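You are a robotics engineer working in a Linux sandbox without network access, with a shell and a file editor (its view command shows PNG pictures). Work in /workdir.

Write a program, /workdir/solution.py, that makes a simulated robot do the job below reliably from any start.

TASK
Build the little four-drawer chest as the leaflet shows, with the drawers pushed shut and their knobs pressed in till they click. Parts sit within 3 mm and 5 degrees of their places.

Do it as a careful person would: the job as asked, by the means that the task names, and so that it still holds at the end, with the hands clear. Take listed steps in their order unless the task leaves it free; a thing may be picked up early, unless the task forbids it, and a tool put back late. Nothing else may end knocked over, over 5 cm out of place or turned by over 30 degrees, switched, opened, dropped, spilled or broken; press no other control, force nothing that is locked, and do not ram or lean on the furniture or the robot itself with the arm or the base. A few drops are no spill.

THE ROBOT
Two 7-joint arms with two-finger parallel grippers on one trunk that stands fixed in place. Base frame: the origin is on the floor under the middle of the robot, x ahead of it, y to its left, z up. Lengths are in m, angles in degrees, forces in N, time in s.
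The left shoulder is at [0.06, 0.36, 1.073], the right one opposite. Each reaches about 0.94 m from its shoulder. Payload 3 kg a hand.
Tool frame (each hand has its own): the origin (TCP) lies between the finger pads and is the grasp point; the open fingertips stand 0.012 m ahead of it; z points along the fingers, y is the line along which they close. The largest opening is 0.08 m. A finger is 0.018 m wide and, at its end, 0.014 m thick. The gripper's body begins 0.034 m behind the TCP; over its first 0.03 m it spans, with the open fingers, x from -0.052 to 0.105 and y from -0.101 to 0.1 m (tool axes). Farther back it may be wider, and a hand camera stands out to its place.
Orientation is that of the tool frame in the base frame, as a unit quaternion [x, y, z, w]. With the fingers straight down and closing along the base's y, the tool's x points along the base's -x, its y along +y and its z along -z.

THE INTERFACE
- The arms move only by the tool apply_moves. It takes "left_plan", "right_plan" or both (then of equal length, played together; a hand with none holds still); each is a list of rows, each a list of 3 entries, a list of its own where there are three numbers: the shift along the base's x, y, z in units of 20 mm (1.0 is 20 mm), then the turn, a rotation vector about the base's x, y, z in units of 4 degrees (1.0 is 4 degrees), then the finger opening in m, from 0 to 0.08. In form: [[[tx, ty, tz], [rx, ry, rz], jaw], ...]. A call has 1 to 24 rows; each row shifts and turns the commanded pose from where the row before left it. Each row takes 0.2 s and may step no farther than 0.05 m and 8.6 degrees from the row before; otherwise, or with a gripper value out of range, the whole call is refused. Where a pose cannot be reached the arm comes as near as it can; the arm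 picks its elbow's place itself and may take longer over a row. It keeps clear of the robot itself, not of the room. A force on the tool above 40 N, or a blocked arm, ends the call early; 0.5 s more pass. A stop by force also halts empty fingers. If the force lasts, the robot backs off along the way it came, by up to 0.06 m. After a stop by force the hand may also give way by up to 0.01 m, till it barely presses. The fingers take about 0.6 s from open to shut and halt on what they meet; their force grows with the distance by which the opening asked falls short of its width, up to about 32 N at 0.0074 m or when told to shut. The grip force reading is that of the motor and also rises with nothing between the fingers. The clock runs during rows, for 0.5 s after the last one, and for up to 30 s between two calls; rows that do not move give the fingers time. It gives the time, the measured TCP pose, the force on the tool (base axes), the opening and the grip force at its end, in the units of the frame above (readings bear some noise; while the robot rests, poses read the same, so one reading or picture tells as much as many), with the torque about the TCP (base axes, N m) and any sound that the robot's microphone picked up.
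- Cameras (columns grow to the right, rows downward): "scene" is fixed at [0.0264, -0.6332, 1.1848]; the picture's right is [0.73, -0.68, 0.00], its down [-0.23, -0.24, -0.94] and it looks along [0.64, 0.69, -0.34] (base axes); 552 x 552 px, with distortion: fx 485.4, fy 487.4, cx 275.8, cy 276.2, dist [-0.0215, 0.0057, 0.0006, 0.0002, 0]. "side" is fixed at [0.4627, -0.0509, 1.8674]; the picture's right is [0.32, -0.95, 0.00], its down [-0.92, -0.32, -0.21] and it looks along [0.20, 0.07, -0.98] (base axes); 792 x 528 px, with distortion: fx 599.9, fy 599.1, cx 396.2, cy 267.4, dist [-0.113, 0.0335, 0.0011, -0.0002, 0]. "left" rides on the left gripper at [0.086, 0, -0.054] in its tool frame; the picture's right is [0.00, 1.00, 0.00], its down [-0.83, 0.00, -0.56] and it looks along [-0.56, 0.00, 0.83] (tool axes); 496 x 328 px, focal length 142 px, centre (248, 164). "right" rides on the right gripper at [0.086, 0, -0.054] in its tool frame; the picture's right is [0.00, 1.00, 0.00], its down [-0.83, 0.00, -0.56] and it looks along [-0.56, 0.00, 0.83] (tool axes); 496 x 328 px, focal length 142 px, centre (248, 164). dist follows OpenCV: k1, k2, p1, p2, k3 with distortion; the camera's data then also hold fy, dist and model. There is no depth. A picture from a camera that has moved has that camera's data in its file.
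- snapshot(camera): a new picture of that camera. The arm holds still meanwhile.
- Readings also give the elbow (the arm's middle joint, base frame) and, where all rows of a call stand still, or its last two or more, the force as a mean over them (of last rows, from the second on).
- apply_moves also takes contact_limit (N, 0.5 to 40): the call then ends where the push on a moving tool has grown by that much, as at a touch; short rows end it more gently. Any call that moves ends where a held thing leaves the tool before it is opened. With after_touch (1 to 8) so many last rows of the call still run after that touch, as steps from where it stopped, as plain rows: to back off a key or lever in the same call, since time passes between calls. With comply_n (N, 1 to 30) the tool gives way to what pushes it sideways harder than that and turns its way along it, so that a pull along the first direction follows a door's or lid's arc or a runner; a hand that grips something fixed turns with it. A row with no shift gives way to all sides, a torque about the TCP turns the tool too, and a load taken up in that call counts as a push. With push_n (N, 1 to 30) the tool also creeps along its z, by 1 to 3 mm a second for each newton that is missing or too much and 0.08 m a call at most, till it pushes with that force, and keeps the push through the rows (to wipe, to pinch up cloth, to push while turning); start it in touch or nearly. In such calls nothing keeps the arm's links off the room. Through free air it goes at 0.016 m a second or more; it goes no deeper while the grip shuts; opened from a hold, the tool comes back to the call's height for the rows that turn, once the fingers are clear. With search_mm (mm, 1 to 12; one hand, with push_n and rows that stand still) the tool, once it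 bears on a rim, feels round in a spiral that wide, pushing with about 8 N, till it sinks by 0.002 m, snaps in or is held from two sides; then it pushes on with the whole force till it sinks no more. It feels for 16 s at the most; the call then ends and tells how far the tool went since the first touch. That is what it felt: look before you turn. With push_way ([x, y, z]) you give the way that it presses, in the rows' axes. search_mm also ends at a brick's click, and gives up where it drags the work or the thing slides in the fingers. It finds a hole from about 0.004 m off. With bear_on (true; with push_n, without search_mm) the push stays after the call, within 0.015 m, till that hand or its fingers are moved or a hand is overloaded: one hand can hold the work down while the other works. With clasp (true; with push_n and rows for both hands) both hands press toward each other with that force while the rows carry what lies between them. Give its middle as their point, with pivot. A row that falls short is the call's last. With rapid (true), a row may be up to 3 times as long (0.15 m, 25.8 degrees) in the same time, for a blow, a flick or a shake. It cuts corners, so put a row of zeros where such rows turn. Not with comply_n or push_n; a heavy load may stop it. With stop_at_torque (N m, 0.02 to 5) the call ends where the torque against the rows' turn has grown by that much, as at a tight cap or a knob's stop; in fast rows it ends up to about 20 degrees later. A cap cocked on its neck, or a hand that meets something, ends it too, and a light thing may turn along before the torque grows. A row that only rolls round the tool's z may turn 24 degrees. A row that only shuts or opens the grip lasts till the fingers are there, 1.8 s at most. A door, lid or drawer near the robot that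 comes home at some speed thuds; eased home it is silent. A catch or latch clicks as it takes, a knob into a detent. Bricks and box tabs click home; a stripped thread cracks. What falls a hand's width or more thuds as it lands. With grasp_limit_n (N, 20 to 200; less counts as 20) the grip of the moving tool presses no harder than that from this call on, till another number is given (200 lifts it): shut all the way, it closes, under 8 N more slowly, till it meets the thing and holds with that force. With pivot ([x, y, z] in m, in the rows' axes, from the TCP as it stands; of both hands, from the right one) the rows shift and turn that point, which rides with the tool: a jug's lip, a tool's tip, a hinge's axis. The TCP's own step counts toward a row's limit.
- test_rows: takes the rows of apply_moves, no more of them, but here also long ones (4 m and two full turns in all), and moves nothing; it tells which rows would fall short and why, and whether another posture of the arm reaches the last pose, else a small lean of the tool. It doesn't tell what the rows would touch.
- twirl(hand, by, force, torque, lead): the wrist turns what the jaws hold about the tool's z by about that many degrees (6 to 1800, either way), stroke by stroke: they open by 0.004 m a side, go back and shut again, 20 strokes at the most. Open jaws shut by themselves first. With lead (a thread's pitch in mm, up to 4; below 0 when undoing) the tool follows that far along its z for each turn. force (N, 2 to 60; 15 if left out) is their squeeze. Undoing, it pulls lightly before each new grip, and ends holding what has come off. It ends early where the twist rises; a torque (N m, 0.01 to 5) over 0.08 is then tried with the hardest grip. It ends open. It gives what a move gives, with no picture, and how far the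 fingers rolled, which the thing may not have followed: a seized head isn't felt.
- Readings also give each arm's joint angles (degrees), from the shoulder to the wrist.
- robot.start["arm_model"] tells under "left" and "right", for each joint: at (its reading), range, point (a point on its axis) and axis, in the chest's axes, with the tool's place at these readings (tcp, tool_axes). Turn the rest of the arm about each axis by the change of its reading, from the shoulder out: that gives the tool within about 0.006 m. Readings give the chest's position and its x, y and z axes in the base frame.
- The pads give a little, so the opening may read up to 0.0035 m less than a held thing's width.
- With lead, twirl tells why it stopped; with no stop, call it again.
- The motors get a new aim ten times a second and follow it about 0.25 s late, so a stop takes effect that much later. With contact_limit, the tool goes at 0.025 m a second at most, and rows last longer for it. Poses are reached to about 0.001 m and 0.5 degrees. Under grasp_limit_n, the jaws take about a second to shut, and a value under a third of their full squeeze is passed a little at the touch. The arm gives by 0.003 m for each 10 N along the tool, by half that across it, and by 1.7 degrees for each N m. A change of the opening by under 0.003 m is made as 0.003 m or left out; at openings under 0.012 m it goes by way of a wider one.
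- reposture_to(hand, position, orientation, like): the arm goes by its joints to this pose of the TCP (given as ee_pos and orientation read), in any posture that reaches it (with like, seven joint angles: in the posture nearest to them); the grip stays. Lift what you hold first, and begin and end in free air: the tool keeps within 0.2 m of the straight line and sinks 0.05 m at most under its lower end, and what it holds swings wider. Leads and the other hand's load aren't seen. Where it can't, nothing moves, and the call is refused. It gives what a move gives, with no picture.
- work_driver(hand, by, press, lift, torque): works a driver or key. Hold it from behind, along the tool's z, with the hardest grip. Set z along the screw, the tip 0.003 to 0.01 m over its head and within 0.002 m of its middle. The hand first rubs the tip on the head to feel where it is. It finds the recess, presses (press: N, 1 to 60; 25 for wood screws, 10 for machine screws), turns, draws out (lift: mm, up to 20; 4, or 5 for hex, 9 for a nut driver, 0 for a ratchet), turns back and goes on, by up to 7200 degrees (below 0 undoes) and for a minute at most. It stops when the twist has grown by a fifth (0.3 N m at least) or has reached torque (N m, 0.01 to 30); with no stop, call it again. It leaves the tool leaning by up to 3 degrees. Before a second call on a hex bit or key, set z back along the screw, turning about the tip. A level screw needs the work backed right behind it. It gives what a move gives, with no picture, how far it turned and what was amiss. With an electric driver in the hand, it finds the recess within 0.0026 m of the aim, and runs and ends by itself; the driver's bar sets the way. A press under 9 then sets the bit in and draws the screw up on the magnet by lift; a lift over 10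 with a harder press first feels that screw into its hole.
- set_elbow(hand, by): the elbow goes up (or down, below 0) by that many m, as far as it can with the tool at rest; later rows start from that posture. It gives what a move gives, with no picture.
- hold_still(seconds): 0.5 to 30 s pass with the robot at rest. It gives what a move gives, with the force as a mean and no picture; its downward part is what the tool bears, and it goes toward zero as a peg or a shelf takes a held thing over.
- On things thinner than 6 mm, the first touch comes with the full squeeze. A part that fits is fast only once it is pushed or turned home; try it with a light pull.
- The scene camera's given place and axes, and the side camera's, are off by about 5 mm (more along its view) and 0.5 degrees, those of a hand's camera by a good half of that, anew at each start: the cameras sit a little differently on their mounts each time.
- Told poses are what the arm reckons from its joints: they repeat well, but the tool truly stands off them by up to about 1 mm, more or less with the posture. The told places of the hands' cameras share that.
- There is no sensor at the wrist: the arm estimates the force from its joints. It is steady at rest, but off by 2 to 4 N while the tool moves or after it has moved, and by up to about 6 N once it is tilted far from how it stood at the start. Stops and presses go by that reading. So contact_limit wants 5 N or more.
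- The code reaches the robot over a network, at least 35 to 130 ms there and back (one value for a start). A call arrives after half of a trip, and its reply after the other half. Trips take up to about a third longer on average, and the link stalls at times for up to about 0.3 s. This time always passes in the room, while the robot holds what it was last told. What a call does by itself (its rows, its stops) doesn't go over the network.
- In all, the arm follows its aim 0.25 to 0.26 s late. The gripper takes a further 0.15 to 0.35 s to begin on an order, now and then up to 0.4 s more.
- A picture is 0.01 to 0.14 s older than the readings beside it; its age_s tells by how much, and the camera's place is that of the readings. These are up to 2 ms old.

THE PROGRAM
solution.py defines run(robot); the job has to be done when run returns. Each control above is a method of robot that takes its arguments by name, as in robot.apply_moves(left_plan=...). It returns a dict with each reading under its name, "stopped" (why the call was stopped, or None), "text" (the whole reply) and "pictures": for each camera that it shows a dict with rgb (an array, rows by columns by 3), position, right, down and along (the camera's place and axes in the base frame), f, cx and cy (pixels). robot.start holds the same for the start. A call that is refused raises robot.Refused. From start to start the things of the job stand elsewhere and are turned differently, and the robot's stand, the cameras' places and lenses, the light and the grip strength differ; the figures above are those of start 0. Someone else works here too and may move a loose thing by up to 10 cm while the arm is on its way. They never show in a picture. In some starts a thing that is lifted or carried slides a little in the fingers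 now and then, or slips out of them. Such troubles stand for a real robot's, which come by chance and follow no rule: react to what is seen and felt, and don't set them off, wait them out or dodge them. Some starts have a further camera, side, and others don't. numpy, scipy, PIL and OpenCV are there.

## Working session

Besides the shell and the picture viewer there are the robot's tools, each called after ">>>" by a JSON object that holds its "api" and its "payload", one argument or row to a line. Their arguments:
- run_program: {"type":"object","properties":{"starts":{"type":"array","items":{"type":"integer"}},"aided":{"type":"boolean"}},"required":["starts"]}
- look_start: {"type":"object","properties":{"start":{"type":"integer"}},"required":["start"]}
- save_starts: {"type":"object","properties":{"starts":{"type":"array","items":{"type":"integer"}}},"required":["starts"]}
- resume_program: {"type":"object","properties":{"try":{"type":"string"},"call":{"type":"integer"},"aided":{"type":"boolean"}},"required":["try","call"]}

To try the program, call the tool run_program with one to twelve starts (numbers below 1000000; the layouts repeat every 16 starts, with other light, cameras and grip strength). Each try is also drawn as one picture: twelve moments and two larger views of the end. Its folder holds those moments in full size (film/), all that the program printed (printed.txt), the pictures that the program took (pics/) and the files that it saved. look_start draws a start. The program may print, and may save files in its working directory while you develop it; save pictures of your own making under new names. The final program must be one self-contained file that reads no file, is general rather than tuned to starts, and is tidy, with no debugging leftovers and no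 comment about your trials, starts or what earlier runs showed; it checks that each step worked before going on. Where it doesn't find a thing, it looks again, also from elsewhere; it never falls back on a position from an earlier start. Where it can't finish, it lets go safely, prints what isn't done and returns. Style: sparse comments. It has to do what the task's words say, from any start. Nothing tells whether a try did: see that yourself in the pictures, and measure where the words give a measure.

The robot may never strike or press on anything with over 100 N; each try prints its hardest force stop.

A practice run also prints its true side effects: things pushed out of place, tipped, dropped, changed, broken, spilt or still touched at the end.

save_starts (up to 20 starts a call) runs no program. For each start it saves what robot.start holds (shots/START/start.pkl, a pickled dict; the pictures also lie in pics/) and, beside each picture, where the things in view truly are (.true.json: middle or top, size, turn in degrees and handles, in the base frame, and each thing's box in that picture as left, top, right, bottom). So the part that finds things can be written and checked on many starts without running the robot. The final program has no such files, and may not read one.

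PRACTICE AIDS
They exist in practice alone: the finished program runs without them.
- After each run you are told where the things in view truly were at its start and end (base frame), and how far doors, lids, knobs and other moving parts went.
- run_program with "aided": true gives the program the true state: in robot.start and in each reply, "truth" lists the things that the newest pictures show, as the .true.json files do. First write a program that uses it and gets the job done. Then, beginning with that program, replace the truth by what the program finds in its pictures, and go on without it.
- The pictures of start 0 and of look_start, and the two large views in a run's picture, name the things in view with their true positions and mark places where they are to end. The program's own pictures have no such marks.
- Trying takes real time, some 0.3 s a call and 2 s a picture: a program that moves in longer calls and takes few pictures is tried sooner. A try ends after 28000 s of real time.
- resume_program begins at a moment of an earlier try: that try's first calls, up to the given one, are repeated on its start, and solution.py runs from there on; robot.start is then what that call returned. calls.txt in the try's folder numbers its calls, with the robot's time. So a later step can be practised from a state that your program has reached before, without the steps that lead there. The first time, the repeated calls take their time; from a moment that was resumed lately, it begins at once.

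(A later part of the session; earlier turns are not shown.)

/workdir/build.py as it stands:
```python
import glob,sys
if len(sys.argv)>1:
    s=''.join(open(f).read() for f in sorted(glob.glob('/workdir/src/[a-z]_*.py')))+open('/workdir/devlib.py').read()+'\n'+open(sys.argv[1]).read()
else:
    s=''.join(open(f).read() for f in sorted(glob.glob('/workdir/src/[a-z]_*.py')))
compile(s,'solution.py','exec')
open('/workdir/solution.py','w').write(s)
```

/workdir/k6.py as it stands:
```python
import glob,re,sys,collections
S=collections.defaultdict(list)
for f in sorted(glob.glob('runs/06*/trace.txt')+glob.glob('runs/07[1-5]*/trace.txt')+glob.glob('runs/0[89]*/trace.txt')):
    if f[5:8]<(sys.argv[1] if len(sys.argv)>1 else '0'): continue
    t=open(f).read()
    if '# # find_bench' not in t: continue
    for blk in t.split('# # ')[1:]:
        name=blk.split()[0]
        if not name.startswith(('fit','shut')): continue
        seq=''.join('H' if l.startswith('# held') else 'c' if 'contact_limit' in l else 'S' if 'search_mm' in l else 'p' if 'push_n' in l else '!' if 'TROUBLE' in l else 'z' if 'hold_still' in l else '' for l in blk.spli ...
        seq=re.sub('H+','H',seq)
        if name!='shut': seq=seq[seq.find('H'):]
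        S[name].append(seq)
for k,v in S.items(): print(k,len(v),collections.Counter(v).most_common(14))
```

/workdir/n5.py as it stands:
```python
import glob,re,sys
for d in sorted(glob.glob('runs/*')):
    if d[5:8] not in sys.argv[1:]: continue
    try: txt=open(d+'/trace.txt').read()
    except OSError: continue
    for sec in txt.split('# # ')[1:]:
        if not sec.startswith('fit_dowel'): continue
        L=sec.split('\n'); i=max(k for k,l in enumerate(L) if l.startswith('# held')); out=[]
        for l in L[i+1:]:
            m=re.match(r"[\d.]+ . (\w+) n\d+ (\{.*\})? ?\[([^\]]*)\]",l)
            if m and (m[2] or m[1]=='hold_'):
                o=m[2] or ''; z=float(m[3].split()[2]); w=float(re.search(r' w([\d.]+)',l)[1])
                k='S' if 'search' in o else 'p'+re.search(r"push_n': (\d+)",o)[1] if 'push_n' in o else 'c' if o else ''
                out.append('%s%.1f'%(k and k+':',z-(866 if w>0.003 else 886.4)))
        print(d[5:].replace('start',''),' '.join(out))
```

>>> {"api": "run_program", "payload": {
  "starts": [110,111,112,113,114,115,116,117,118,119,120,121],
  "aided": true
}}

```text
start 110: the program ran to its end; ended at 956 s after 710 calls; force stops 0; side effects: none; picture: runs/083_start110/film.png
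truly, at the start (base frame, m): chest plinth middle [0.761, -0.018, 0.751], turned -100.0 degrees; left side panel middle [0.63, 0.371, 0.801], turned -89.0 degrees; right side panel middle [0.631, 0.247, 0.801], turned -89.0 degrees; middle panel middle [0.627, 0.309, 0.801], turned -89.0 degrees; back panel middle [0.644, 0.169, 0.797], turned 1.0 degrees; dowel middle [0.633, 0.095, 0.755], turned 133.0 degrees; dowel middle [0.661, 0.107, 0.755], turned -144.0 degrees; chest top middle [0.781, 0.306, 0.768], turned 89.0 degrees; small drawer middle [0.782, -0.171, 0.771], turned -90.0 degrees; small drawer middle [0.782, -0.244, 0.771], turned -90.0 degrees; small drawer middle [0.782, -0.317, 0.771], turned -90.0 degrees; small drawer middle [0.782, -0.39, 0.771], turned -90.0 degrees; drawer knob middle [0.656, -0.17, 0.758], turned -90.0 degrees; drawer knob middle [0.656, -0.243, 0.758], turned -90.0 degrees; drawer knob middle [0.656, -0.316, 0.758], turned -90.0 degrees; drawer knob middle [0.656, -0.389, 0.758], turned -90.0 degrees
truly, at the end (base frame, m): chest plinth middle [0.684, 0.02, 0.751], turned -90.0 degrees; left side panel middle [0.687, 0.084, 0.806], turned -90.0 degrees; right side panel middle [0.687, -0.045, 0.806], turned -90.0 degrees; middle panel middle [0.681, 0.02, 0.806], turned -90.0 degrees; back panel middle [0.731, 0.019, 0.81], turned -90.0 degrees; dowel middle [0.683, -0.047, 0.859], turned 124.0 degrees; dowel middle [0.684, 0.087, 0.859], turned 34.0 degrees; chest top middle [0.683, 0.02, 0.877], turned 90.0 degrees; small drawer middle [0.681, -0.013, 0.784], turned -90.0 degrees; small drawer middle [0.682, 0.053, 0.784], turned -90.0 degrees; small drawer middle [0.682, 0.054, 0.835], turned -90.0 degrees; small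 drawer middle [0.681, -0.014, 0.835], turned -91.0 degrees; drawer knob middle [0.629, -0.013, 0.784], turned -90.0 degrees; drawer knob middle [0.629, 0.054, 0.784], turned -90.0 degrees; drawer knob middle [0.629, 0.054, 0.835], turned -90.0 degrees; drawer knob middle [0.628, -0.013, 0.835], turned -91.0 degrees
_be15 ey66 g_p188 pan228 pan266 pan303 bac344 dow390 dow441 top495 dra548 556 dra597 605 dra643 650 dra690 699 kno726 kno759 kno852 kno937

start 111: the program ran to its end; ended at 961 s after 710 calls; force stops 0; side effects: none; picture: runs/083_start111/film.png
truly, at the start (base frame, m): chest plinth middle [0.837, -0.005, 0.751], turned -89.0 degrees; left side panel middle [0.674, 0.374, 0.801], turned -91.0 degrees; right side panel middle [0.672, 0.25, 0.801], turned -91.0 degrees; middle panel middle [0.67, 0.312, 0.801], turned -91.0 degrees; back panel middle [0.682, 0.172, 0.797], turned -1.0 degrees; dowel middle [0.685, -0.006, 0.755], turned -61.0 degrees; dowel middle [0.683, 0.049, 0.755], turned 57.0 degrees; chest top middle [0.835, 0.314, 0.768], turned -91.0 degrees; small drawer middle [0.805, -0.172, 0.771], turned -83.0 degrees; small drawer middle [0.814, -0.244, 0.771], turned -83.0 degrees; small drawer middle [0.823, -0.317, 0.771], turned -83.0 degrees; small drawer middle [0.832, -0.389, 0.771], turned -83.0 degrees; drawer knob middle [0.681, -0.187, 0.758], turned -83.0 degrees; drawer knob middle [0.69, -0.259, 0.758], turned -83.0 degrees; drawer knob middle [0.698, -0.331, 0.758], turned -83.0 degrees; drawer knob middle [0.707, -0.404, 0.758], turned -83.0 degrees
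truly, at the end (base frame, m): chest plinth middle [0.733, 0.014, 0.751], turned -90.0 degrees; left side panel middle [0.736, 0.079, 0.806], turned -90.0 degrees; right side panel middle [0.736, -0.05, 0.806], turned -90.0 degrees; middle panel middle [0.729, 0.014, 0.806], turned -90.0 degrees; back panel middle [0.78, 0.015, 0.81], turned -90.0 degrees; dowel middle [0.732, 0.082, 0.859], turned -55.0 degrees; dowel middle [0.733, -0.053, 0.859], turned 57.0 degrees; chest top middle [0.732, 0.014, 0.877], turned -90.0 degrees; small drawer middle [0.731, 0.048, 0.784], turned -90.0 degrees; small drawer middle [0.731, -0.02, 0.784], turned -90.0 degrees; small drawer middle [0.731, 0.048, 0.835], turned -90.0 degrees; small drawer middle [0.731, -0.019, 0.835], turned -90.0 degrees; drawer knob middle [0.678, 0.048, 0.784], turned -90.0 degrees; drawer knob middle [0.678, -0.02, 0.784], turned -90.0 degrees; drawer knob middle [0.678, 0.048, 0.835], turned -90.0 degrees; drawer knob middle [0.678, -0.019, 0.835], turned -90.0 degrees
_be17 ey68 g_p196 pan236 pan272 pan310 bac352 dow402 dow445 top481 dra535 542 dra577 585 dra619 628 dra684 693 kno721 kno757 kno848 kno940

start 112: the program ran to its end; ended at 900 s after 637 calls; force stops 0; side effects: none; picture: runs/083_start112/film.png
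truly, at the start (base frame, m): chest plinth middle [0.708, 0.043, 0.751], turned 106.0 degrees; left side panel middle [0.637, 0.421, 0.801], turned -92.0 degrees; right side panel middle [0.632, 0.297, 0.801], turned -92.0 degrees; middle panel middle [0.632, 0.359, 0.801], turned -92.0 degrees; back panel middle [0.641, 0.218, 0.797], turned -2.0 degrees; dowel middle [0.738, 0.23, 0.764], turned -51.0 degrees; dowel middle [0.643, 0.185, 0.764], turned 33.0 degrees; chest top middle [0.83, 0.371, 0.768], turned 32.0 degrees; small drawer middle [0.782, -0.121, 0.771], turned -90.0 degrees; small drawer middle [0.782, -0.194, 0.771], turned -90.0 degrees; small drawer middle [0.782, -0.267, 0.771], turned -90.0 degrees; small drawer middle [0.782, -0.34, 0.771], turned -90.0 degrees; drawer knob middle [0.656, -0.12, 0.758], turned -90.0 degrees; drawer knob middle [0.656, -0.193, 0.758], turned -90.0 degrees; drawer knob middle [0.656, -0.266, 0.758], turned -90.0 degrees; drawer knob middle [0.656, -0.339, 0.758], turned -90.0 degrees
truly, at the end (base frame, m): chest plinth middle [0.687, 0.064, 0.751], turned -89.0 degrees; left side panel middle [0.688, 0.129, 0.806], turned -89.0 degrees; right side panel middle [0.69, 0.0, 0.806], turned -89.0 degrees; middle panel middle [0.683, 0.064, 0.806], turned -89.0 degrees; back panel middle [0.734, 0.065, 0.81], turned -89.0 degrees; dowel middle [0.688, -0.003, 0.859], turned -168.0 degrees; dowel middle [0.685, 0.131, 0.859], turned -55.0 degrees; chest top middle [0.686, 0.064, 0.877], turned 91.0 degrees; small drawer middle [0.684, 0.03, 0.835], turned -89.0 degrees; small drawer middle [0.683, 0.098, 0.784], turned -89.0 degrees; small drawer middle [0.685, 0.03, 0.784], turned -89.0 degrees; small drawer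 middle [0.684, 0.098, 0.835], turned -89.0 degrees; drawer knob middle [0.63, 0.097, 0.784], turned -89.0 degrees; drawer knob middle [0.632, 0.03, 0.784], turned -89.0 degrees; drawer knob middle [0.632, 0.03, 0.835], turned -89.0 degrees; drawer knob middle [0.631, 0.097, 0.835], turned -89.0 degrees
_be14 ey69 g_p134 pan181 pan216 pan254 bac295 dow345 dow424 top452 dra511 519 dra554 563 dra596 604 dra701 709 kno734 kno762 kno788 kno879

start 113: the program ran to its end; ended at 1117 s after 875 calls; force stops 0; side effects: none; picture: runs/083_start113/film.png
truly, at the start (base frame, m): chest plinth middle [0.624, -0.445, 0.751], turned 118.0 degrees; left side panel middle [0.82, -0.095, 0.801], turned -140.0 degrees; right side panel middle [0.725, -0.175, 0.801], turned -140.0 degrees; middle panel middle [0.77, -0.133, 0.801], turned -140.0 degrees; back panel middle [0.673, -0.234, 0.797], turned -50.0 degrees; dowel middle [0.725, -0.261, 0.764], turned -18.0 degrees; dowel middle [0.468, -0.349, 0.755], turned 77.0 degrees; chest top middle [0.88, -0.256, 0.768], turned -140.0 degrees; small drawer middle [0.538, -0.567, 0.771], turned -135.0 degrees; small drawer middle [0.487, -0.619, 0.771], turned -135.0 degrees; small drawer middle [0.435, -0.67, 0.771], turned -135.0 degrees; small drawer middle [0.384, -0.722, 0.771], turned -135.0 degrees; drawer knob middle [0.45, -0.478, 0.758], turned -135.0 degrees; drawer knob middle [0.398, -0.529, 0.758], turned -135.0 degrees; drawer knob middle [0.347, -0.581, 0.758], turned -135.0 degrees; drawer knob middle [0.295, -0.633, 0.758], turned -135.0 degrees
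truly, at the end (base frame, m): chest plinth middle [0.56, -0.347, 0.751], turned -119.0 degrees; left side panel middle [0.593, -0.291, 0.806], turned -118.0 degrees; right side panel middle [0.532, -0.405, 0.806], turned -119.0 degrees; middle panel middle [0.557, -0.345, 0.806], turned -118.0 degrees; back panel middle [0.602, -0.369, 0.81], turned -118.0 degrees; dowel middle [0.528, -0.406, 0.859], turned 135.0 degrees; dowel middle [0.592, -0.287, 0.859], turned -129.0 degrees; chest top middle [0.56, -0.346, 0.877], turned -118.0 degrees; small drawer middle [0.542, -0.375, 0.784], turned -118.0 degrees; small drawer middle [0.574, -0.316, 0.784], turned -118.0 degrees; small drawer middle [0.574, -0.315, 0.835], turned -118.0 degrees; small drawer middle [0.542, -0.375, 0.835], turned -119.0 degrees; drawer knob middle [0.528, -0.291, 0.784], turned -118.0 degrees; drawer knob middle [0.496, -0.35, 0.784], turned -118.0 degrees; drawer knob middle [0.528, -0.29, 0.835], turned -118.0 degrees; drawer knob middle [0.496, -0.35, 0.835], turned -119.0 degrees
_be13 ey60 g_p142 pan180 pan216 pan252 bac292 dow347 dow410 top438 dra497 505 dra598 605 dra696 704 dra794 802 kno829 kno921 kno1013 kno1102

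start 114: the program ran to its end; ended at 1029 s after 723 calls; force stops 0; side effects: none; picture: runs/083_start114/film.png
truly, at the start (base frame, m): chest plinth middle [0.829, 0.03, 0.751], turned 175.0 degrees; left side panel middle [0.638, 0.412, 0.801], turned -90.0 degrees; right side panel middle [0.638, 0.288, 0.801], turned -90.0 degrees; middle panel middle [0.635, 0.35, 0.801], turned -90.0 degrees; back panel middle [0.65, 0.21, 0.797], turned 0.0 degrees; dowel middle [0.656, 0.157, 0.755], turned 144.0 degrees; dowel middle [0.676, 0.13, 0.755], turned 128.0 degrees; chest top middle [0.815, 0.331, 0.768], turned 74.0 degrees; small drawer middle [0.782, -0.121, 0.771], turned -90.0 degrees; small drawer middle [0.782, -0.194, 0.771], turned -90.0 degrees; small drawer middle [0.782, -0.267, 0.771], turned -90.0 degrees; small drawer middle [0.782, -0.34, 0.771], turned -90.0 degrees; drawer knob middle [0.656, -0.12, 0.758], turned -90.0 degrees; drawer knob middle [0.656, -0.193, 0.758], turned -90.0 degrees; drawer knob middle [0.656, -0.266, 0.758], turned -90.0 degrees; drawer knob middle [0.656, -0.339, 0.758], turned -90.0 degrees
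truly, at the end (base frame, m): chest plinth middle [0.685, 0.062, 0.751], turned -90.0 degrees; left side panel middle [0.688, 0.127, 0.806], turned -90.0 degrees; right side panel middle [0.687, -0.002, 0.806], turned -90.0 degrees; middle panel middle [0.681, 0.062, 0.806], turned -90.0 degrees; back panel middle [0.732, 0.063, 0.81], turned -90.0 degrees; dowel middle [0.684, -0.004, 0.859], turned 154.0 degrees; dowel middle [0.684, 0.13, 0.859], turned -56.0 degrees; chest top middle [0.684, 0.063, 0.877], turned -90.0 degrees; small drawer middle [0.682, 0.029, 0.835], turned -90.0 degrees; small drawer middle [0.682, 0.096, 0.784], turned -90.0 degrees; small drawer middle [0.682, 0.029, 0.784], turned -90.0 degrees; small drawer middle [0.682, 0.096, 0.835], turned -89.0 degrees; drawer knob middle [0.629, 0.096, 0.784], turned -90.0 degrees; drawer knob middle [0.629, 0.029, 0.784], turned -90.0 degrees; drawer knob middle [0.629, 0.029, 0.835], turned -90.0 degrees; drawer knob middle [0.629, 0.096, 0.835], turned -89.0 degrees
_be16 ey70 trouble: the plinth is not where it was
g_p241 pan279 pan316 pan354 bac396 dow457 dow515 top553 dra603 613 dra649 658 dra694 702 trouble: the drawer slipped out of the fingers
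dra815 823 kno853 kno881 kno917 kno1010

start 115: the program ran to its end; ended at 1117 s after 739 calls; force stops 0; side effects: none; picture: runs/083_start115/film.png
truly, at the start (base frame, m): chest plinth middle [0.875, 0.051, 0.751], turned -179.0 degrees; left side panel middle [0.688, 0.412, 0.801], turned -90.0 degrees; right side panel middle [0.688, 0.288, 0.801], turned -90.0 degrees; middle panel middle [0.685, 0.35, 0.801], turned -90.0 degrees; back panel middle [0.7, 0.21, 0.797], turned 0.0 degrees; dowel middle [0.785, 0.235, 0.764], turned 38.0 degrees; dowel middle [0.724, 0.146, 0.755], turned 115.0 degrees; chest top middle [0.833, 0.362, 0.768], turned 88.0 degrees; small drawer middle [0.832, -0.121, 0.771], turned -90.0 degrees; small drawer middle [0.832, -0.194, 0.771], turned -90.0 degrees; small drawer middle [0.832, -0.267, 0.771], turned -90.0 degrees; small drawer middle [0.832, -0.34, 0.771], turned -90.0 degrees; drawer knob middle [0.706, -0.12, 0.758], turned -90.0 degrees; drawer knob middle [0.706, -0.193, 0.758], turned -90.0 degrees; drawer knob middle [0.706, -0.266, 0.758], turned -90.0 degrees; drawer knob middle [0.706, -0.339, 0.758], turned -90.0 degrees
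truly, at the end (base frame, m): chest plinth middle [0.737, 0.058, 0.751], turned -92.0 degrees; left side panel middle [0.742, 0.122, 0.806], turned -92.0 degrees; right side panel middle [0.738, -0.006, 0.806], turned -92.0 degrees; middle panel middle [0.734, 0.059, 0.806], turned -92.0 degrees; back panel middle [0.784, 0.057, 0.81], turned -92.0 degrees; dowel middle [0.735, -0.009, 0.859], turned -81.0 degrees; dowel middle [0.739, 0.125, 0.859], turned 116.0 degrees; chest top middle [0.737, 0.058, 0.877], turned 88.0 degrees; small drawer middle [0.734, 0.025, 0.835], turned -92.0 degrees; small drawer middle [0.734, 0.025, 0.784], turned -92.0 degrees; small drawer middle [0.735, 0.093, 0.835], turned -92.0 degrees; small drawer middle [0.736, 0.092, 0.784], turned -92.0 degrees; drawer knob middle [0.681, 0.027, 0.784], turned -92.0 degrees; drawer knob middle [0.683, 0.094, 0.784], turned -92.0 degrees; drawer knob middle [0.681, 0.027, 0.835], turned -92.0 degrees; drawer knob middle [0.683, 0.094, 0.835], turned -92.0 degrees
_be17 ey72 g_p203 pan250 pan287 pan326 bac368 dow460 dow542 top572 trouble: the drawer slipped out of the fingers
dra710 718 dra753 761 dra799 807 trouble: the drawer slipped out of the fingers
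dra969 977 kno1003 kno1031 kno1059 kno1097

start 116: the program ran to its end; ended at 1134 s after 783 calls; force stops 0; side effects: none; picture: runs/083_start116/film.png
truly, at the start (base frame, m): chest plinth middle [0.758, -0.007, 0.751], turned 84.0 degrees; left side panel middle [0.634, 0.356, 0.801], turned -89.0 degrees; right side panel middle [0.635, 0.232, 0.801], turned -89.0 degrees; middle panel middle [0.632, 0.294, 0.801], turned -89.0 degrees; back panel middle [0.648, 0.154, 0.797], turned 1.0 degrees; dowel middle [0.642, 0.033, 0.755], turned -110.0 degrees; dowel middle [0.752, 0.129, 0.764], turned -27.0 degrees; chest top middle [0.796, 0.301, 0.768], turned -89.0 degrees; small drawer middle [0.782, -0.171, 0.771], turned -90.0 degrees; small drawer middle [0.782, -0.244, 0.771], turned -90.0 degrees; small drawer middle [0.782, -0.317, 0.771], turned -90.0 degrees; small drawer middle [0.782, -0.39, 0.771], turned -90.0 degrees; drawer knob middle [0.656, -0.17, 0.758], turned -90.0 degrees; drawer knob middle [0.656, -0.243, 0.758], turned -90.0 degrees; drawer knob middle [0.656, -0.316, 0.758], turned -90.0 degrees; drawer knob middle [0.656, -0.389, 0.758], turned -90.0 degrees
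truly, at the end (base frame, m): chest plinth middle [0.682, 0.004, 0.751], turned -89.0 degrees; left side panel middle [0.684, 0.068, 0.806], turned -89.0 degrees; right side panel middle [0.686, -0.061, 0.806], turned -89.0 degrees; middle panel middle [0.679, 0.003, 0.806], turned -89.0 degrees; back panel middle [0.73, 0.004, 0.81], turned -89.0 degrees; dowel middle [0.681, 0.071, 0.859], turned 80.0 degrees; dowel middle [0.684, -0.064, 0.859], turned -78.0 degrees; chest top middle [0.682, 0.003, 0.877], turned -89.0 degrees; small drawer middle [0.681, -0.03, 0.835], turned -89.0 degrees; small drawer middle [0.68, 0.037, 0.784], turned -89.0 degrees; small drawer middle [0.68, -0.03, 0.784], turned -89.0 degrees; small drawer middle [0.68, 0.038, 0.835], turned -89.0 degrees; drawer knob middle [0.627, -0.031, 0.784], turned -89.0 degrees; drawer knob middle [0.627, 0.036, 0.784], turned -89.0 degrees; drawer knob middle [0.628, -0.031, 0.835], turned -89.0 degrees; drawer knob middle [0.627, 0.037, 0.835], turned -89.0 degrees
truly, parts that move: street window inner sliding window slides from 0 (shut) to 550 (open) mm: 0 at the start, 0 to 0 on the way, 0 at the end; sample box right side turns from 90 (shut) to 0 (open) degrees: 0 at the start, 0 to 0 on the way, 0 at the end; sample box right back ear turns from 90 (shut) to 0 (open) degrees: 0 at the start, 0 to 0 on the way, 0 at the end; sample box right lid wing turns from 90 (shut) to 0 (open) degrees: 0 at the start, 0 to 0 on the way, 0 at the end
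_be16 ey68 g_p183 pan221 pan256 pan293 bac334 dow405 dow488 trouble: the top slipped out of the fingers
top549 dra608 618 dra651 659 dra704 714 dra809 818 kno845 kno933 kno1022 kno1114

start 117: the program ran to its end; ended at 962 s after 688 calls; force stops 0; side effects: none; picture: runs/083_start117/film.png
truly, at the start (base frame, m): chest plinth middle [0.808, 0.084, 0.751], turned 84.0 degrees; left side panel middle [0.627, 0.455, 0.801], turned -92.0 degrees; right side panel middle [0.623, 0.331, 0.801], turned -92.0 degrees; middle panel middle [0.622, 0.393, 0.801], turned -92.0 degrees; back panel middle [0.632, 0.252, 0.797], turned -2.0 degrees; dowel middle [0.626, 0.1, 0.755], turned -5.0 degrees; dowel middle [0.638, 0.125, 0.755], turned -8.0 degrees; chest top middle [0.824, 0.4, 0.768], turned 60.0 degrees; small drawer middle [0.782, -0.071, 0.771], turned -90.0 degrees; small drawer middle [0.782, -0.144, 0.771], turned -90.0 degrees; small drawer middle [0.782, -0.217, 0.771], turned -90.0 degrees; small drawer middle [0.782, -0.29, 0.771], turned -90.0 degrees; drawer knob middle [0.656, -0.07, 0.758], turned -90.0 degrees; drawer knob middle [0.656, -0.143, 0.758], turned -90.0 degrees; drawer knob middle [0.656, -0.216, 0.758], turned -90.0 degrees; drawer knob middle [0.656, -0.289, 0.758], turned -90.0 degrees
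truly, at the end (base frame, m): chest plinth middle [0.679, 0.1, 0.751], turned -91.0 degrees; left side panel middle [0.683, 0.164, 0.806], turned -91.0 degrees; right side panel middle [0.68, 0.036, 0.806], turned -91.0 degrees; middle panel middle [0.675, 0.1, 0.806], turned -91.0 degrees; back panel middle [0.726, 0.099, 0.81], turned -91.0 degrees; dowel middle [0.68, 0.167, 0.859], turned -10.0 degrees; chest top middle [0.678, 0.1, 0.877], turned 89.0 degrees; small drawer middle [0.675, 0.066, 0.835], turned -91.0 degrees; small drawer middle [0.677, 0.134, 0.784], turned -91.0 degrees; small drawer middle [0.676, 0.067, 0.784], turned -91.0 degrees; small drawer middle [0.677, 0.134, 0.835], turned -91.0 degrees; drawer knob middle [0.624, 0.135, 0.835], turned -91.0 degrees; drawer knob middle [0.624, 0.135, 0.784], turned -91.0 degrees; drawer knob middle [0.623, 0.068, 0.784], turned -91.0 degrees; drawer knob middle [0.623, 0.068, 0.835], turned -91.0 degrees
_be16 ey66 g_p200 pan241 pan277 pan313 bac354 dow407 dow488 top518 dra566 574 dra610 618 dra653 661 dra750 758 kno790 kno817 kno852 kno944

start 118: the program ran to its end; ended at 868 s after 625 calls; force stops 0; side effects: none; picture: runs/083_start118/film.png
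truly, at the start (base frame, m): chest plinth middle [0.777, 0.035, 0.751], turned -88.0 degrees; left side panel middle [0.638, 0.412, 0.801], turned -90.0 degrees; right side panel middle [0.638, 0.288, 0.801], turned -90.0 degrees; middle panel middle [0.635, 0.35, 0.801], turned -90.0 degrees; back panel middle [0.65, 0.21, 0.797], turned 0.0 degrees; dowel middle [0.822, 0.157, 0.755], turned 92.0 degrees; dowel middle [0.741, 0.236, 0.764], turned -79.0 degrees; chest top middle [0.824, 0.368, 0.768], turned -4.0 degrees; small drawer middle [0.777, -0.12, 0.771], turned -88.0 degrees; small drawer middle [0.779, -0.193, 0.771], turned -88.0 degrees; small drawer middle [0.781, -0.266, 0.771], turned -88.0 degrees; small drawer middle [0.783, -0.339, 0.771], turned -88.0 degrees; drawer knob middle [0.651, -0.123, 0.758], turned -88.0 degrees; drawer knob middle [0.653, -0.196, 0.758], turned -88.0 degrees; drawer knob middle [0.655, -0.269, 0.758], turned -88.0 degrees; drawer knob middle [0.657, -0.342, 0.758], turned -88.0 degrees
truly, at the end (base frame, m): chest plinth middle [0.69, 0.06, 0.751], turned -90.0 degrees; left side panel middle [0.693, 0.124, 0.806], turned -90.0 degrees; right side panel middle [0.693, -0.004, 0.806], turned -90.0 degrees; middle panel middle [0.687, 0.06, 0.806], turned -90.0 degrees; back panel middle [0.737, 0.06, 0.81], turned -90.0 degrees; dowel middle [0.69, -0.007, 0.859], turned 4.0 degrees; dowel middle [0.69, 0.127, 0.859], turned -169.0 degrees; chest top middle [0.69, 0.06, 0.877], turned 90.0 degrees; small drawer middle [0.688, 0.027, 0.835], turned -90.0 degrees; small drawer middle [0.688, 0.094, 0.784], turned -90.0 degrees; small drawer middle [0.688, 0.027, 0.784], turned -90.0 degrees; small drawer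 middle [0.687, 0.094, 0.835], turned -90.0 degrees; drawer knob middle [0.635, 0.094, 0.784], turned -90.0 degrees; drawer knob middle [0.635, 0.027, 0.784], turned -90.0 degrees; drawer knob middle [0.635, 0.027, 0.835], turned -90.0 degrees; drawer knob middle [0.634, 0.094, 0.835], turned -90.0 degrees
_be16 ey69 g_p122 pan161 pan196 pan232 bac273 dow336 dow403 top431 dra479 487 dra522 530 dra565 574 dra663 671 kno698 kno723 kno758 kno848

start 119: the program ran to its end; ended at 870 s after 632 calls; force stops 0; side effects: none; picture: runs/083_start119/film.png
truly, at the start (base frame, m): chest plinth middle [0.825, 0.044, 0.751], turned -88.0 degrees; left side panel middle [0.68, 0.422, 0.801], turned -90.0 degrees; right side panel middle [0.68, 0.298, 0.801], turned -90.0 degrees; middle panel middle [0.677, 0.36, 0.801], turned -90.0 degrees; back panel middle [0.692, 0.22, 0.797], turned 0.0 degrees; dowel middle [0.774, 0.16, 0.755], turned 43.0 degrees; dowel middle [0.686, 0.199, 0.764], turned -132.0 degrees; chest top middle [0.872, 0.327, 0.768], turned 174.0 degrees; small drawer middle [0.832, -0.121, 0.771], turned -90.0 degrees; small drawer middle [0.832, -0.194, 0.771], turned -90.0 degrees; small drawer middle [0.832, -0.267, 0.771], turned -90.0 degrees; small drawer middle [0.832, -0.34, 0.771], turned -90.0 degrees; drawer knob middle [0.706, -0.12, 0.758], turned -90.0 degrees; drawer knob middle [0.706, -0.193, 0.758], turned -90.0 degrees; drawer knob middle [0.706, -0.266, 0.758], turned -90.0 degrees; drawer knob middle [0.706, -0.339, 0.758], turned -90.0 degrees
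truly, at the end (base frame, m): chest plinth middle [0.736, 0.065, 0.751], turned -91.0 degrees; left side panel middle [0.739, 0.129, 0.806], turned -90.0 degrees; right side panel middle [0.738, 0.0, 0.806], turned -90.0 degrees; middle panel middle [0.733, 0.065, 0.806], turned -90.0 degrees; back panel middle [0.783, 0.064, 0.81], turned -91.0 degrees; dowel middle [0.736, 0.132, 0.859], turned 33.0 degrees; dowel middle [0.735, -0.003, 0.859], turned 142.0 degrees; chest top middle [0.735, 0.064, 0.877], turned 90.0 degrees; small drawer middle [0.732, 0.031, 0.835], turned -90.0 degrees; small drawer middle [0.734, 0.098, 0.784], turned -90.0 degrees; small drawer middle [0.733, 0.031, 0.784], turned -91.0 degrees; small drawer middle [0.733, 0.098, 0.835], turned -90.0 degrees; drawer knob middle [0.681, 0.099, 0.784], turned -90.0 degrees; drawer knob middle [0.68, 0.031, 0.784], turned -91.0 degrees; drawer knob middle [0.68, 0.031, 0.835], turned -90.0 degrees; drawer knob middle [0.681, 0.098, 0.835], turned -90.0 degrees
_be16 ey70 g_p188 pan229 pan265 pan302 bac344 dow395 dow444 top476 trouble: the drawer has been moved
dra528 536 dra573 581 dra618 626 dra722 730 kno759 kno786 kno815 kno850

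start 120: the program ran to its end; ended at 1073 s after 754 calls; force stops 0; side effects: none; picture: runs/083_start120/film.png
truly, at the start (base frame, m): chest plinth middle [0.821, 0.041, 0.751], turned -98.0 degrees; left side panel middle [0.666, 0.411, 0.801], turned -87.0 degrees; right side panel middle [0.673, 0.287, 0.801], turned -87.0 degrees; middle panel middle [0.666, 0.349, 0.801], turned -87.0 degrees; back panel middle [0.689, 0.21, 0.797], turned 3.0 degrees; dowel middle [0.771, 0.176, 0.764], turned -115.0 degrees; dowel middle [0.691, 0.069, 0.755], turned -103.0 degrees; chest top middle [0.843, 0.35, 0.768], turned -11.0 degrees; small drawer middle [0.818, -0.12, 0.771], turned -89.0 degrees; small drawer middle [0.819, -0.193, 0.771], turned -89.0 degrees; small drawer middle [0.82, -0.266, 0.771], turned -89.0 degrees; small drawer middle [0.821, -0.339, 0.771], turned -89.0 degrees; drawer knob middle [0.692, -0.121, 0.758], turned -89.0 degrees; drawer knob middle [0.693, -0.194, 0.758], turned -89.0 degrees; drawer knob middle [0.694, -0.267, 0.758], turned -89.0 degrees; drawer knob middle [0.695, -0.34, 0.758], turned -89.0 degrees
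truly, at the end (base frame, m): chest plinth middle [0.737, 0.065, 0.751], turned -92.0 degrees; left side panel middle [0.742, 0.13, 0.806], turned -93.0 degrees; right side panel middle [0.737, 0.001, 0.806], turned -92.0 degrees; middle panel middle [0.733, 0.066, 0.806], turned -92.0 degrees; back panel middle [0.784, 0.064, 0.81], turned -92.0 degrees; dowel middle [0.739, 0.133, 0.859], turned -104.0 degrees; chest top middle [0.736, 0.066, 0.877], turned -93.0 degrees; small drawer middle [0.733, 0.033, 0.835], turned -92.0 degrees; small drawer middle [0.735, 0.099, 0.784], turned -92.0 degrees; small drawer middle [0.733, 0.032, 0.784], turned -92.0 degrees; small drawer middle [0.735, 0.099, 0.835], turned -92.0 degrees; drawer knob middle [0.683, 0.101, 0.784], turned -92.0 degrees; drawer knob middle [0.68, 0.034, 0.784], turned -92.0 degrees; drawer knob middle [0.681, 0.035, 0.835], turned -92.0 degrees; drawer knob middle [0.683, 0.101, 0.835], turned -92.0 degrees; net curtain middle [0.501, 0.628, 1.41], its own corners [[0.393, 0.64, 0.91], [0.591, 0.635, 0.904], [0.613, 0.629, 1.905], [0.41, 0.628, 1.912]], 1% lying open
_be16 ey71 g_p200 pan238 pan275 pan312 bac356 dow454 dow504 top542 dra593 602 dra638 646 dra686 694 trouble: the drawer slipped out of the fingers
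dra864 872 kno898 kno930 kno959 kno1053

start 121: the program ran to its end; ended at 976 s after 676 calls; force stops 0; side effects: none; picture: runs/083_start121/film.png
truly, at the start (base frame, m): chest plinth middle [0.828, 0.005, 0.751], turned 176.0 degrees; left side panel middle [0.695, 0.41, 0.801], turned -91.0 degrees; right side panel middle [0.693, 0.286, 0.801], turned -91.0 degrees; middle panel middle [0.691, 0.348, 0.801], turned -91.0 degrees; back panel middle [0.704, 0.208, 0.797], turned -1.0 degrees; dowel middle [0.79, 0.194, 0.764], turned 100.0 degrees; dowel middle [0.697, 0.024, 0.755], turned 153.0 degrees; chest top middle [0.864, 0.335, 0.768], turned -64.0 degrees; small drawer middle [0.832, -0.121, 0.771], turned -90.0 degrees; small drawer middle [0.832, -0.194, 0.771], turned -90.0 degrees; small drawer middle [0.832, -0.267, 0.771], turned -90.0 degrees; small drawer middle [0.832, -0.34, 0.771], turned -90.0 degrees; drawer knob middle [0.706, -0.12, 0.758], turned -90.0 degrees; drawer knob middle [0.706, -0.193, 0.758], turned -90.0 degrees; drawer knob middle [0.706, -0.266, 0.758], turned -90.0 degrees; drawer knob middle [0.706, -0.339, 0.758], turned -90.0 degrees
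truly, at the end (base frame, m): chest plinth middle [0.736, 0.061, 0.751], turned -91.0 degrees; left side panel middle [0.741, 0.125, 0.806], turned -91.0 degrees; right side panel middle [0.737, -0.003, 0.806], turned -91.0 degrees; middle panel middle [0.732, 0.061, 0.806], turned -91.0 degrees; back panel middle [0.783, 0.06, 0.81], turned -92.0 degrees; dowel middle [0.734, -0.007, 0.859], turned 100.0 degrees; dowel middle [0.737, 0.128, 0.859], turned 146.0 degrees; chest top middle [0.735, 0.06, 0.877], turned -91.0 degrees; small drawer middle [0.733, 0.028, 0.835], turned -92.0 degrees; small drawer middle [0.734, 0.095, 0.784], turned -91.0 degrees; small drawer middle [0.733, 0.027, 0.784], turned -91.0 degrees; small drawer middle [0.734, 0.095, 0.835], turned -91.0 degrees; drawer knob middle [0.682, 0.096, 0.784], turned -91.0 degrees; drawer knob middle [0.68, 0.029, 0.784], turned -91.0 degrees; drawer knob middle [0.68, 0.03, 0.835], turned -92.0 degrees; drawer knob middle [0.682, 0.096, 0.835], turned -91.0 degrees
_be18 ey73 g_p191 pan239 pan276 pan314 bac357 dow401 dow513 top545 dra596 604 dra641 649 dra689 697 dra818 827 kno854 kno884 kno915 kno954
```

```bash
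cd /workdir; diff -r src src_083 && echo same; grep -c leant runs/083*/trace.txt | cut -d: -f2 | tr '\n' ' '; echo; python3 k6.py 083 | cut -c1-330; python3 n5.py 083 | cut -c1-150
```

```text
same
0 0 0 0 0 0 0 0 0 0 0 0 
fit_panel 36 [('Hcppp', 36)]
fit_back 12 [('Hcccp', 12)]
fit_dowel 24 [('HccpScpp', 6), ('Hcccp', 5), ('Hccpcpp', 5), ('HccpScp', 4), ('Hccpcp', 1), ('HccpSpcpp', 1), ('Hcccpp', 1), ('HccHccpcpp', 1)]
fit_top 12 [('Hccp', 10), ('Hccpccpcccpcp', 1), ('Hcccp', 1)]
fit_drawer 48 [('Hccc', 31), ('HccpcHccc', 8), ('Hccpccc', 2), ('Hccpc', 2), ('Hccpcpccpc', 1), ('Hccpccpccpc', 1), ('HccpcHccpc', 1), ('Hccpc!cpcHccpc', 1), ('HccpcHccpccpccpccpccpccpc', 1)]
shut 48 [('c', 47), ('cc', 1)]
fit_knob 48 [('Hcc', 16), ('HccS', 14), ('HccpcHcc', 7), ('HccpcHccp', 5), ('HccpcHccS', 2), ('Hccp', 2), ('HccpcHcS', 1), ('HcS', 1)]
083_110 c:16.4 c:5.4 c:0.1 p12:-0.2
083_110 c:16.9 c:6.0 c:-0.2 p12:-0.1
083_111 c:16.7 c:11.9 p12:4.6 c:0.1 p12:-0.1
083_111 c:17.6 c:6.9 c:0.2 p12:0.1
083_112 c:15.9 c:12.7 p12:12.5 S:6.0 c:-0.8 p12:-0.9
083_112 c:15.5 c:11.1 p12:10.9 S:7.8 p15:7.7 c:5.7 p12:5.4 p30:4.1 c:-1.3 c:-1.3
083_113 c:15.9 c:7.8 c:8.3 p12:3.5 p30:-0.9 c:-0.9
083_113 c:16.3 c:11.9 p12:6.9 c:7.4 p12:5.6 p30:3.3 c:-0.7 c:-0.7
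083_114 c:16.9 c:12.8 p12:12.7 S:4.8 c:0.2 p12:0.0
083_114 c:15.8 c:11.8 p12:4.7 c:1.5 p12:1.1 p30:-0.1 c:0.0
083_115 c:15.8 c:12.1 p12:12.0 S:4.4 c:5.2 p12:4.6 p30:3.5 c:1.7 c:-0.3 c:-0.7 c:-0.7
083_115 c:16.0 c:12.2 p12:9.2 S:5.6 c:6.4 p12:6.0 p30:4.7 c:-0.6 c:-0.6
083_116 c:17.1 c:12.3 p12:12.3 S:4.7 c:5.0 p12:2.9 p30:-0.6 c:-0.5
083_116 c:16.9 c:13.4 p12:13.3 S:7.7 c:7.9 p12:7.9 p30:7.2 c:5.9 c:4.4 c:3.1 c:-0.4 c:-0.5
083_117 c:16.1 c:9.6 p12:7.4 c:8.2 p12:7.5 p30:4.8 c:-0.3 c:-0.3
083_117 c:15.9 c:10.0 p12:8.4 S:5.9 c:6.6 p12:6.2 p30:4.6 c:3.5 c:-0.3 c:-0.3
083_118 c:16.8 c:10.1 p12:8.0 c:7.9 p12:7.4 p30:6.3 c:3.8 c:-0.2 c:-0.3
083_118 c:16.8 c:9.7 p12:7.6 c:7.5 p12:6.9 p30:6.0 c:3.7 c:-0.6 c:-0.6
083_119 c:16.3 c:13.8 p12:13.7 S:4.6 c:0.2 p12:-0.1
083_119 c:15.9 c:12.8 p12:12.9 S:4.6 c:-0.1 p12:-0.2
083_120 c:17.1 c:11.2 p12:9.7 S:6.6 c:6.5 p12:6.2 p30:4.9 c:3.7 c:2.6 c:0.7 c:-0.9 c:-0.9
083_120 c:15.4 c:6.7 c:-0.3 p12:-0.5
083_121 c:17.1 c:5.8 c:2.9 p12:-0.6
083_121 c:16.1 c:9.8 p12:7.9 c:8.4 p12:8.0 p30:6.0 c:4.6 c:0.9 c:-0.5 c:-0.5
```

```bash
cd /workdir && for r in 083_start114 083_start115 083_start120 082_start103; do echo "== $r"; grep -B5 "drawer slipped" runs/$r/trace.txt | sed 's/@e.*q/q/' | cut -c1-200; done
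```

```text
== 083_start114
# sight v90 drawer m0.82 [ 783.8 -119.8  747.2] r[ -0.    0.  -90.5] TRUE[-1.8 -0.2  2.1]
725.2 r apply n5 {'contact_limit': 6} [ 741.7 -119.1  791.7] r[-179.9    0.2  -90.4] F[ 1.  -0.8  0.7] w0.0260  q[-6, 59, 34, 80, -37, 53, -52] M[0.12, -0.05, 0.16]
726.4 r apply n1  [ 742.3 -119.1  791.4] r[180.    0.2 -90.4] F[ 1.6 -0.4  0.9] w0.0088  q[-6, 59, 34, 80, -37, 53, -52] M[0.07, 0.06, 0.12]
727.4 r apply n2  [ 742.3 -119.1  791.5] r[180.    0.2 -90.4] F[ 1.6 -0.5  0.8] w0.0088  q[-6, 59, 34, 80, -37, 53, -52] M[0.08, 0.06, 0.12]
729.1 r apply n5  [ 742.3 -119.4  803.6] r[180.    0.2 -90.4] F[ 1.2 -0.6 -1.5] w0.0088  q[-6, 58, 34, 80, -36, 53, -52] M[0.01, 0.02, 0.0]
# TROUBLE the drawer slipped out of the fingers
== 083_start115
595.2 r apply n5  [ 761.2 -191.8  813.8] r[179.8 -47.   -0.2] F[-1.9 -2.9 -1.9] w0.0587  q[3, 46, 8, 94, -124, 13, -54] M[0.11, -0.05, 0.37]
# sight v69 drawer m0.93 [ 830.9 -192.2  748.2] r[  0.    0.  -90.2] TRUE[ 1.1 -1.8  1. ]
597.7 r apply n8 {'contact_limit': 6} [ 787.7 -191.8  789.6] r[179.8 -47.   -0.2] F[-1.2 -1.8 -2. ] w0.0587  q[3, 53, 7, 86, -121, 12, -58] M[-0.1, 0.09, 0.3]
599.5 r apply n1  [ 787.4 -192.3  789.3] r[179.8 -47.    0.1] F[-1.7 -1.  -2.6] w0.0538  q[3, 53, 8, 86, -122, 12, -57] M[-0.15, -0.07, 0.2]
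600.5 r apply n2  [ 787.4 -192.3  789.3] r[179.8 -47.    0.1] F[-1.9 -1.1 -2.5] w0.0538  q[3, 53, 8, 86, -122, 12, -57] M[-0.14, -0.07, 0.21]
# TROUBLE the drawer slipped out of the fingers
--
# sight v90 drawer m0.73 [ 831.3 -119.6  748.4] r[ -0.  -0. -90.] TRUE[ 0.7 -1.4  0.8]
828.9 r apply n5 {'contact_limit': 6} [ 788.8 -118.8  793. ] r[-180.    -0.5  -90.2] F[-0.9 -1.5  0. ] w0.0260  q[0, 66, 31, 62, -33, 60, -58] M[0.03, -0.12, 0.08]
830.2 r apply n1  [ 788.8 -119.   793. ] r[-180.    -0.5  -90.2] F[-0.1 -1.8  0.1] w0.0088  q[0, 66, 31, 62, -33, 60, -58] M[0.02, -0.04, 0.08]
831.2 r apply n2  [ 788.8 -119.   793. ] r[-180.    -0.5  -90.2] F[ 0.3 -1.8  0.4] w0.0088  q[0, 66, 31, 62, -33, 60, -58] M[0.02, 0.0, 0.08]
832.8 r apply n5  [ 788.6 -118.9  804.9] r[-180.    -0.5  -90.2] F[-0.4 -1.8 -1.8] w0.0088  q[0, 65, 31, 62, -33, 61, -58] M[0.13, 0.11, -0.03]
# TROUBLE the drawer slipped out of the fingers
== 083_start120
763.6 r apply n5  [ 748.9 -195.3  813.3] r[-179.4  -47.     1. ] F[-1.   1.5  2.1] w0.0588  q[5, 45, 6, 96, -131, 11, -46] M[0.14, -0.04, -0.04]
# sight v97 drawer m0.89 [ 818.  -193.6  747.9] r[ -0.   -0.  -88.5] TRUE[ 1.  -0.4  1.3]
766.0 r apply n8 {'contact_limit': 6} [ 774.6 -194.2  788.7] r[-179.4  -47.     1. ] F[-0.3  1.3  1.7] w0.0588  q[5, 51, 5, 88, -129, 10, -49] M[0.0, -0.05, 0.06]
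767.8 r apply n1  [ 774.5 -194.6  788.2] r[179.9 -46.9   1. ] F[-0.3  0.6  1.8] w0.0536  q[6, 51, 4, 88, -127, 10, -50] M[0.01, -0.13, 0.09]
768.8 r apply n2  [ 774.5 -194.6  788.2] r[179.8 -46.9   0.9] F[-0.4  0.6  1.9] w0.0536  q[6, 51, 4, 88, -127, 10, -50] M[0.01, -0.13, 0.07]
# TROUBLE the drawer slipped out of the fingers
== 082_start103
742.0 r apply n5  [ 762.2 -192.7  814.8] r[-179.6  -46.8    0.2] F[-1.4  0.9  0. ] w0.0586  q[-10, 48, 23, 96, -125, 19, -63] M[-0.02, -0.18, 0.04]
# sight v94 drawer m0.90 [ 831.5 -192.2  748.6] r[ -0.    0.  -89.7] TRUE[ 0.5 -1.8  0.7]
744.4 r apply n8 {'contact_limit': 6} [ 789.  -192.1  789.8] r[-179.5  -46.8    0.3] F[-1.2  0.2  0.5] w0.0586  q[-9, 55, 22, 88, -123, 18, -66] M[0.11, -0.03, 0.17]
745.9 r apply n1  [ 788.5 -192.8  790.4] r[-179.8  -46.9    0.4] F[ 0.3 -0.4  1.3] w0.0535  q[-8, 55, 22, 88, -123, 18, -66] M[0.0, 0.13, 0.11]
746.8 r apply n2  [ 788.4 -192.6  790.4] r[-179.9  -46.9    0.6] F[ 0.4 -0.9  1.5] w0.0535  q[-8, 55, 22, 88, -123, 18, -66] M[0.0, 0.15, 0.12]
# TROUBLE the drawer slipped out of the fingers
```

```bash
cd /workdir && export OMP_NUM_THREADS=1 && diff -rq src src_083; python3 build.py && cmp solution.py solution_083.py.txt; wc solution.py; awk 'length>120' solution.py | wc -l; python3 -m pyflakes solution.py 2>&1 | head; grep -n "open(\|truth\|pickle\|imwrite\|\.save(" solution.py | head
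```

```text
  2411  15287 124005 solution.py
0
python3.13: No module named pyflakes
```

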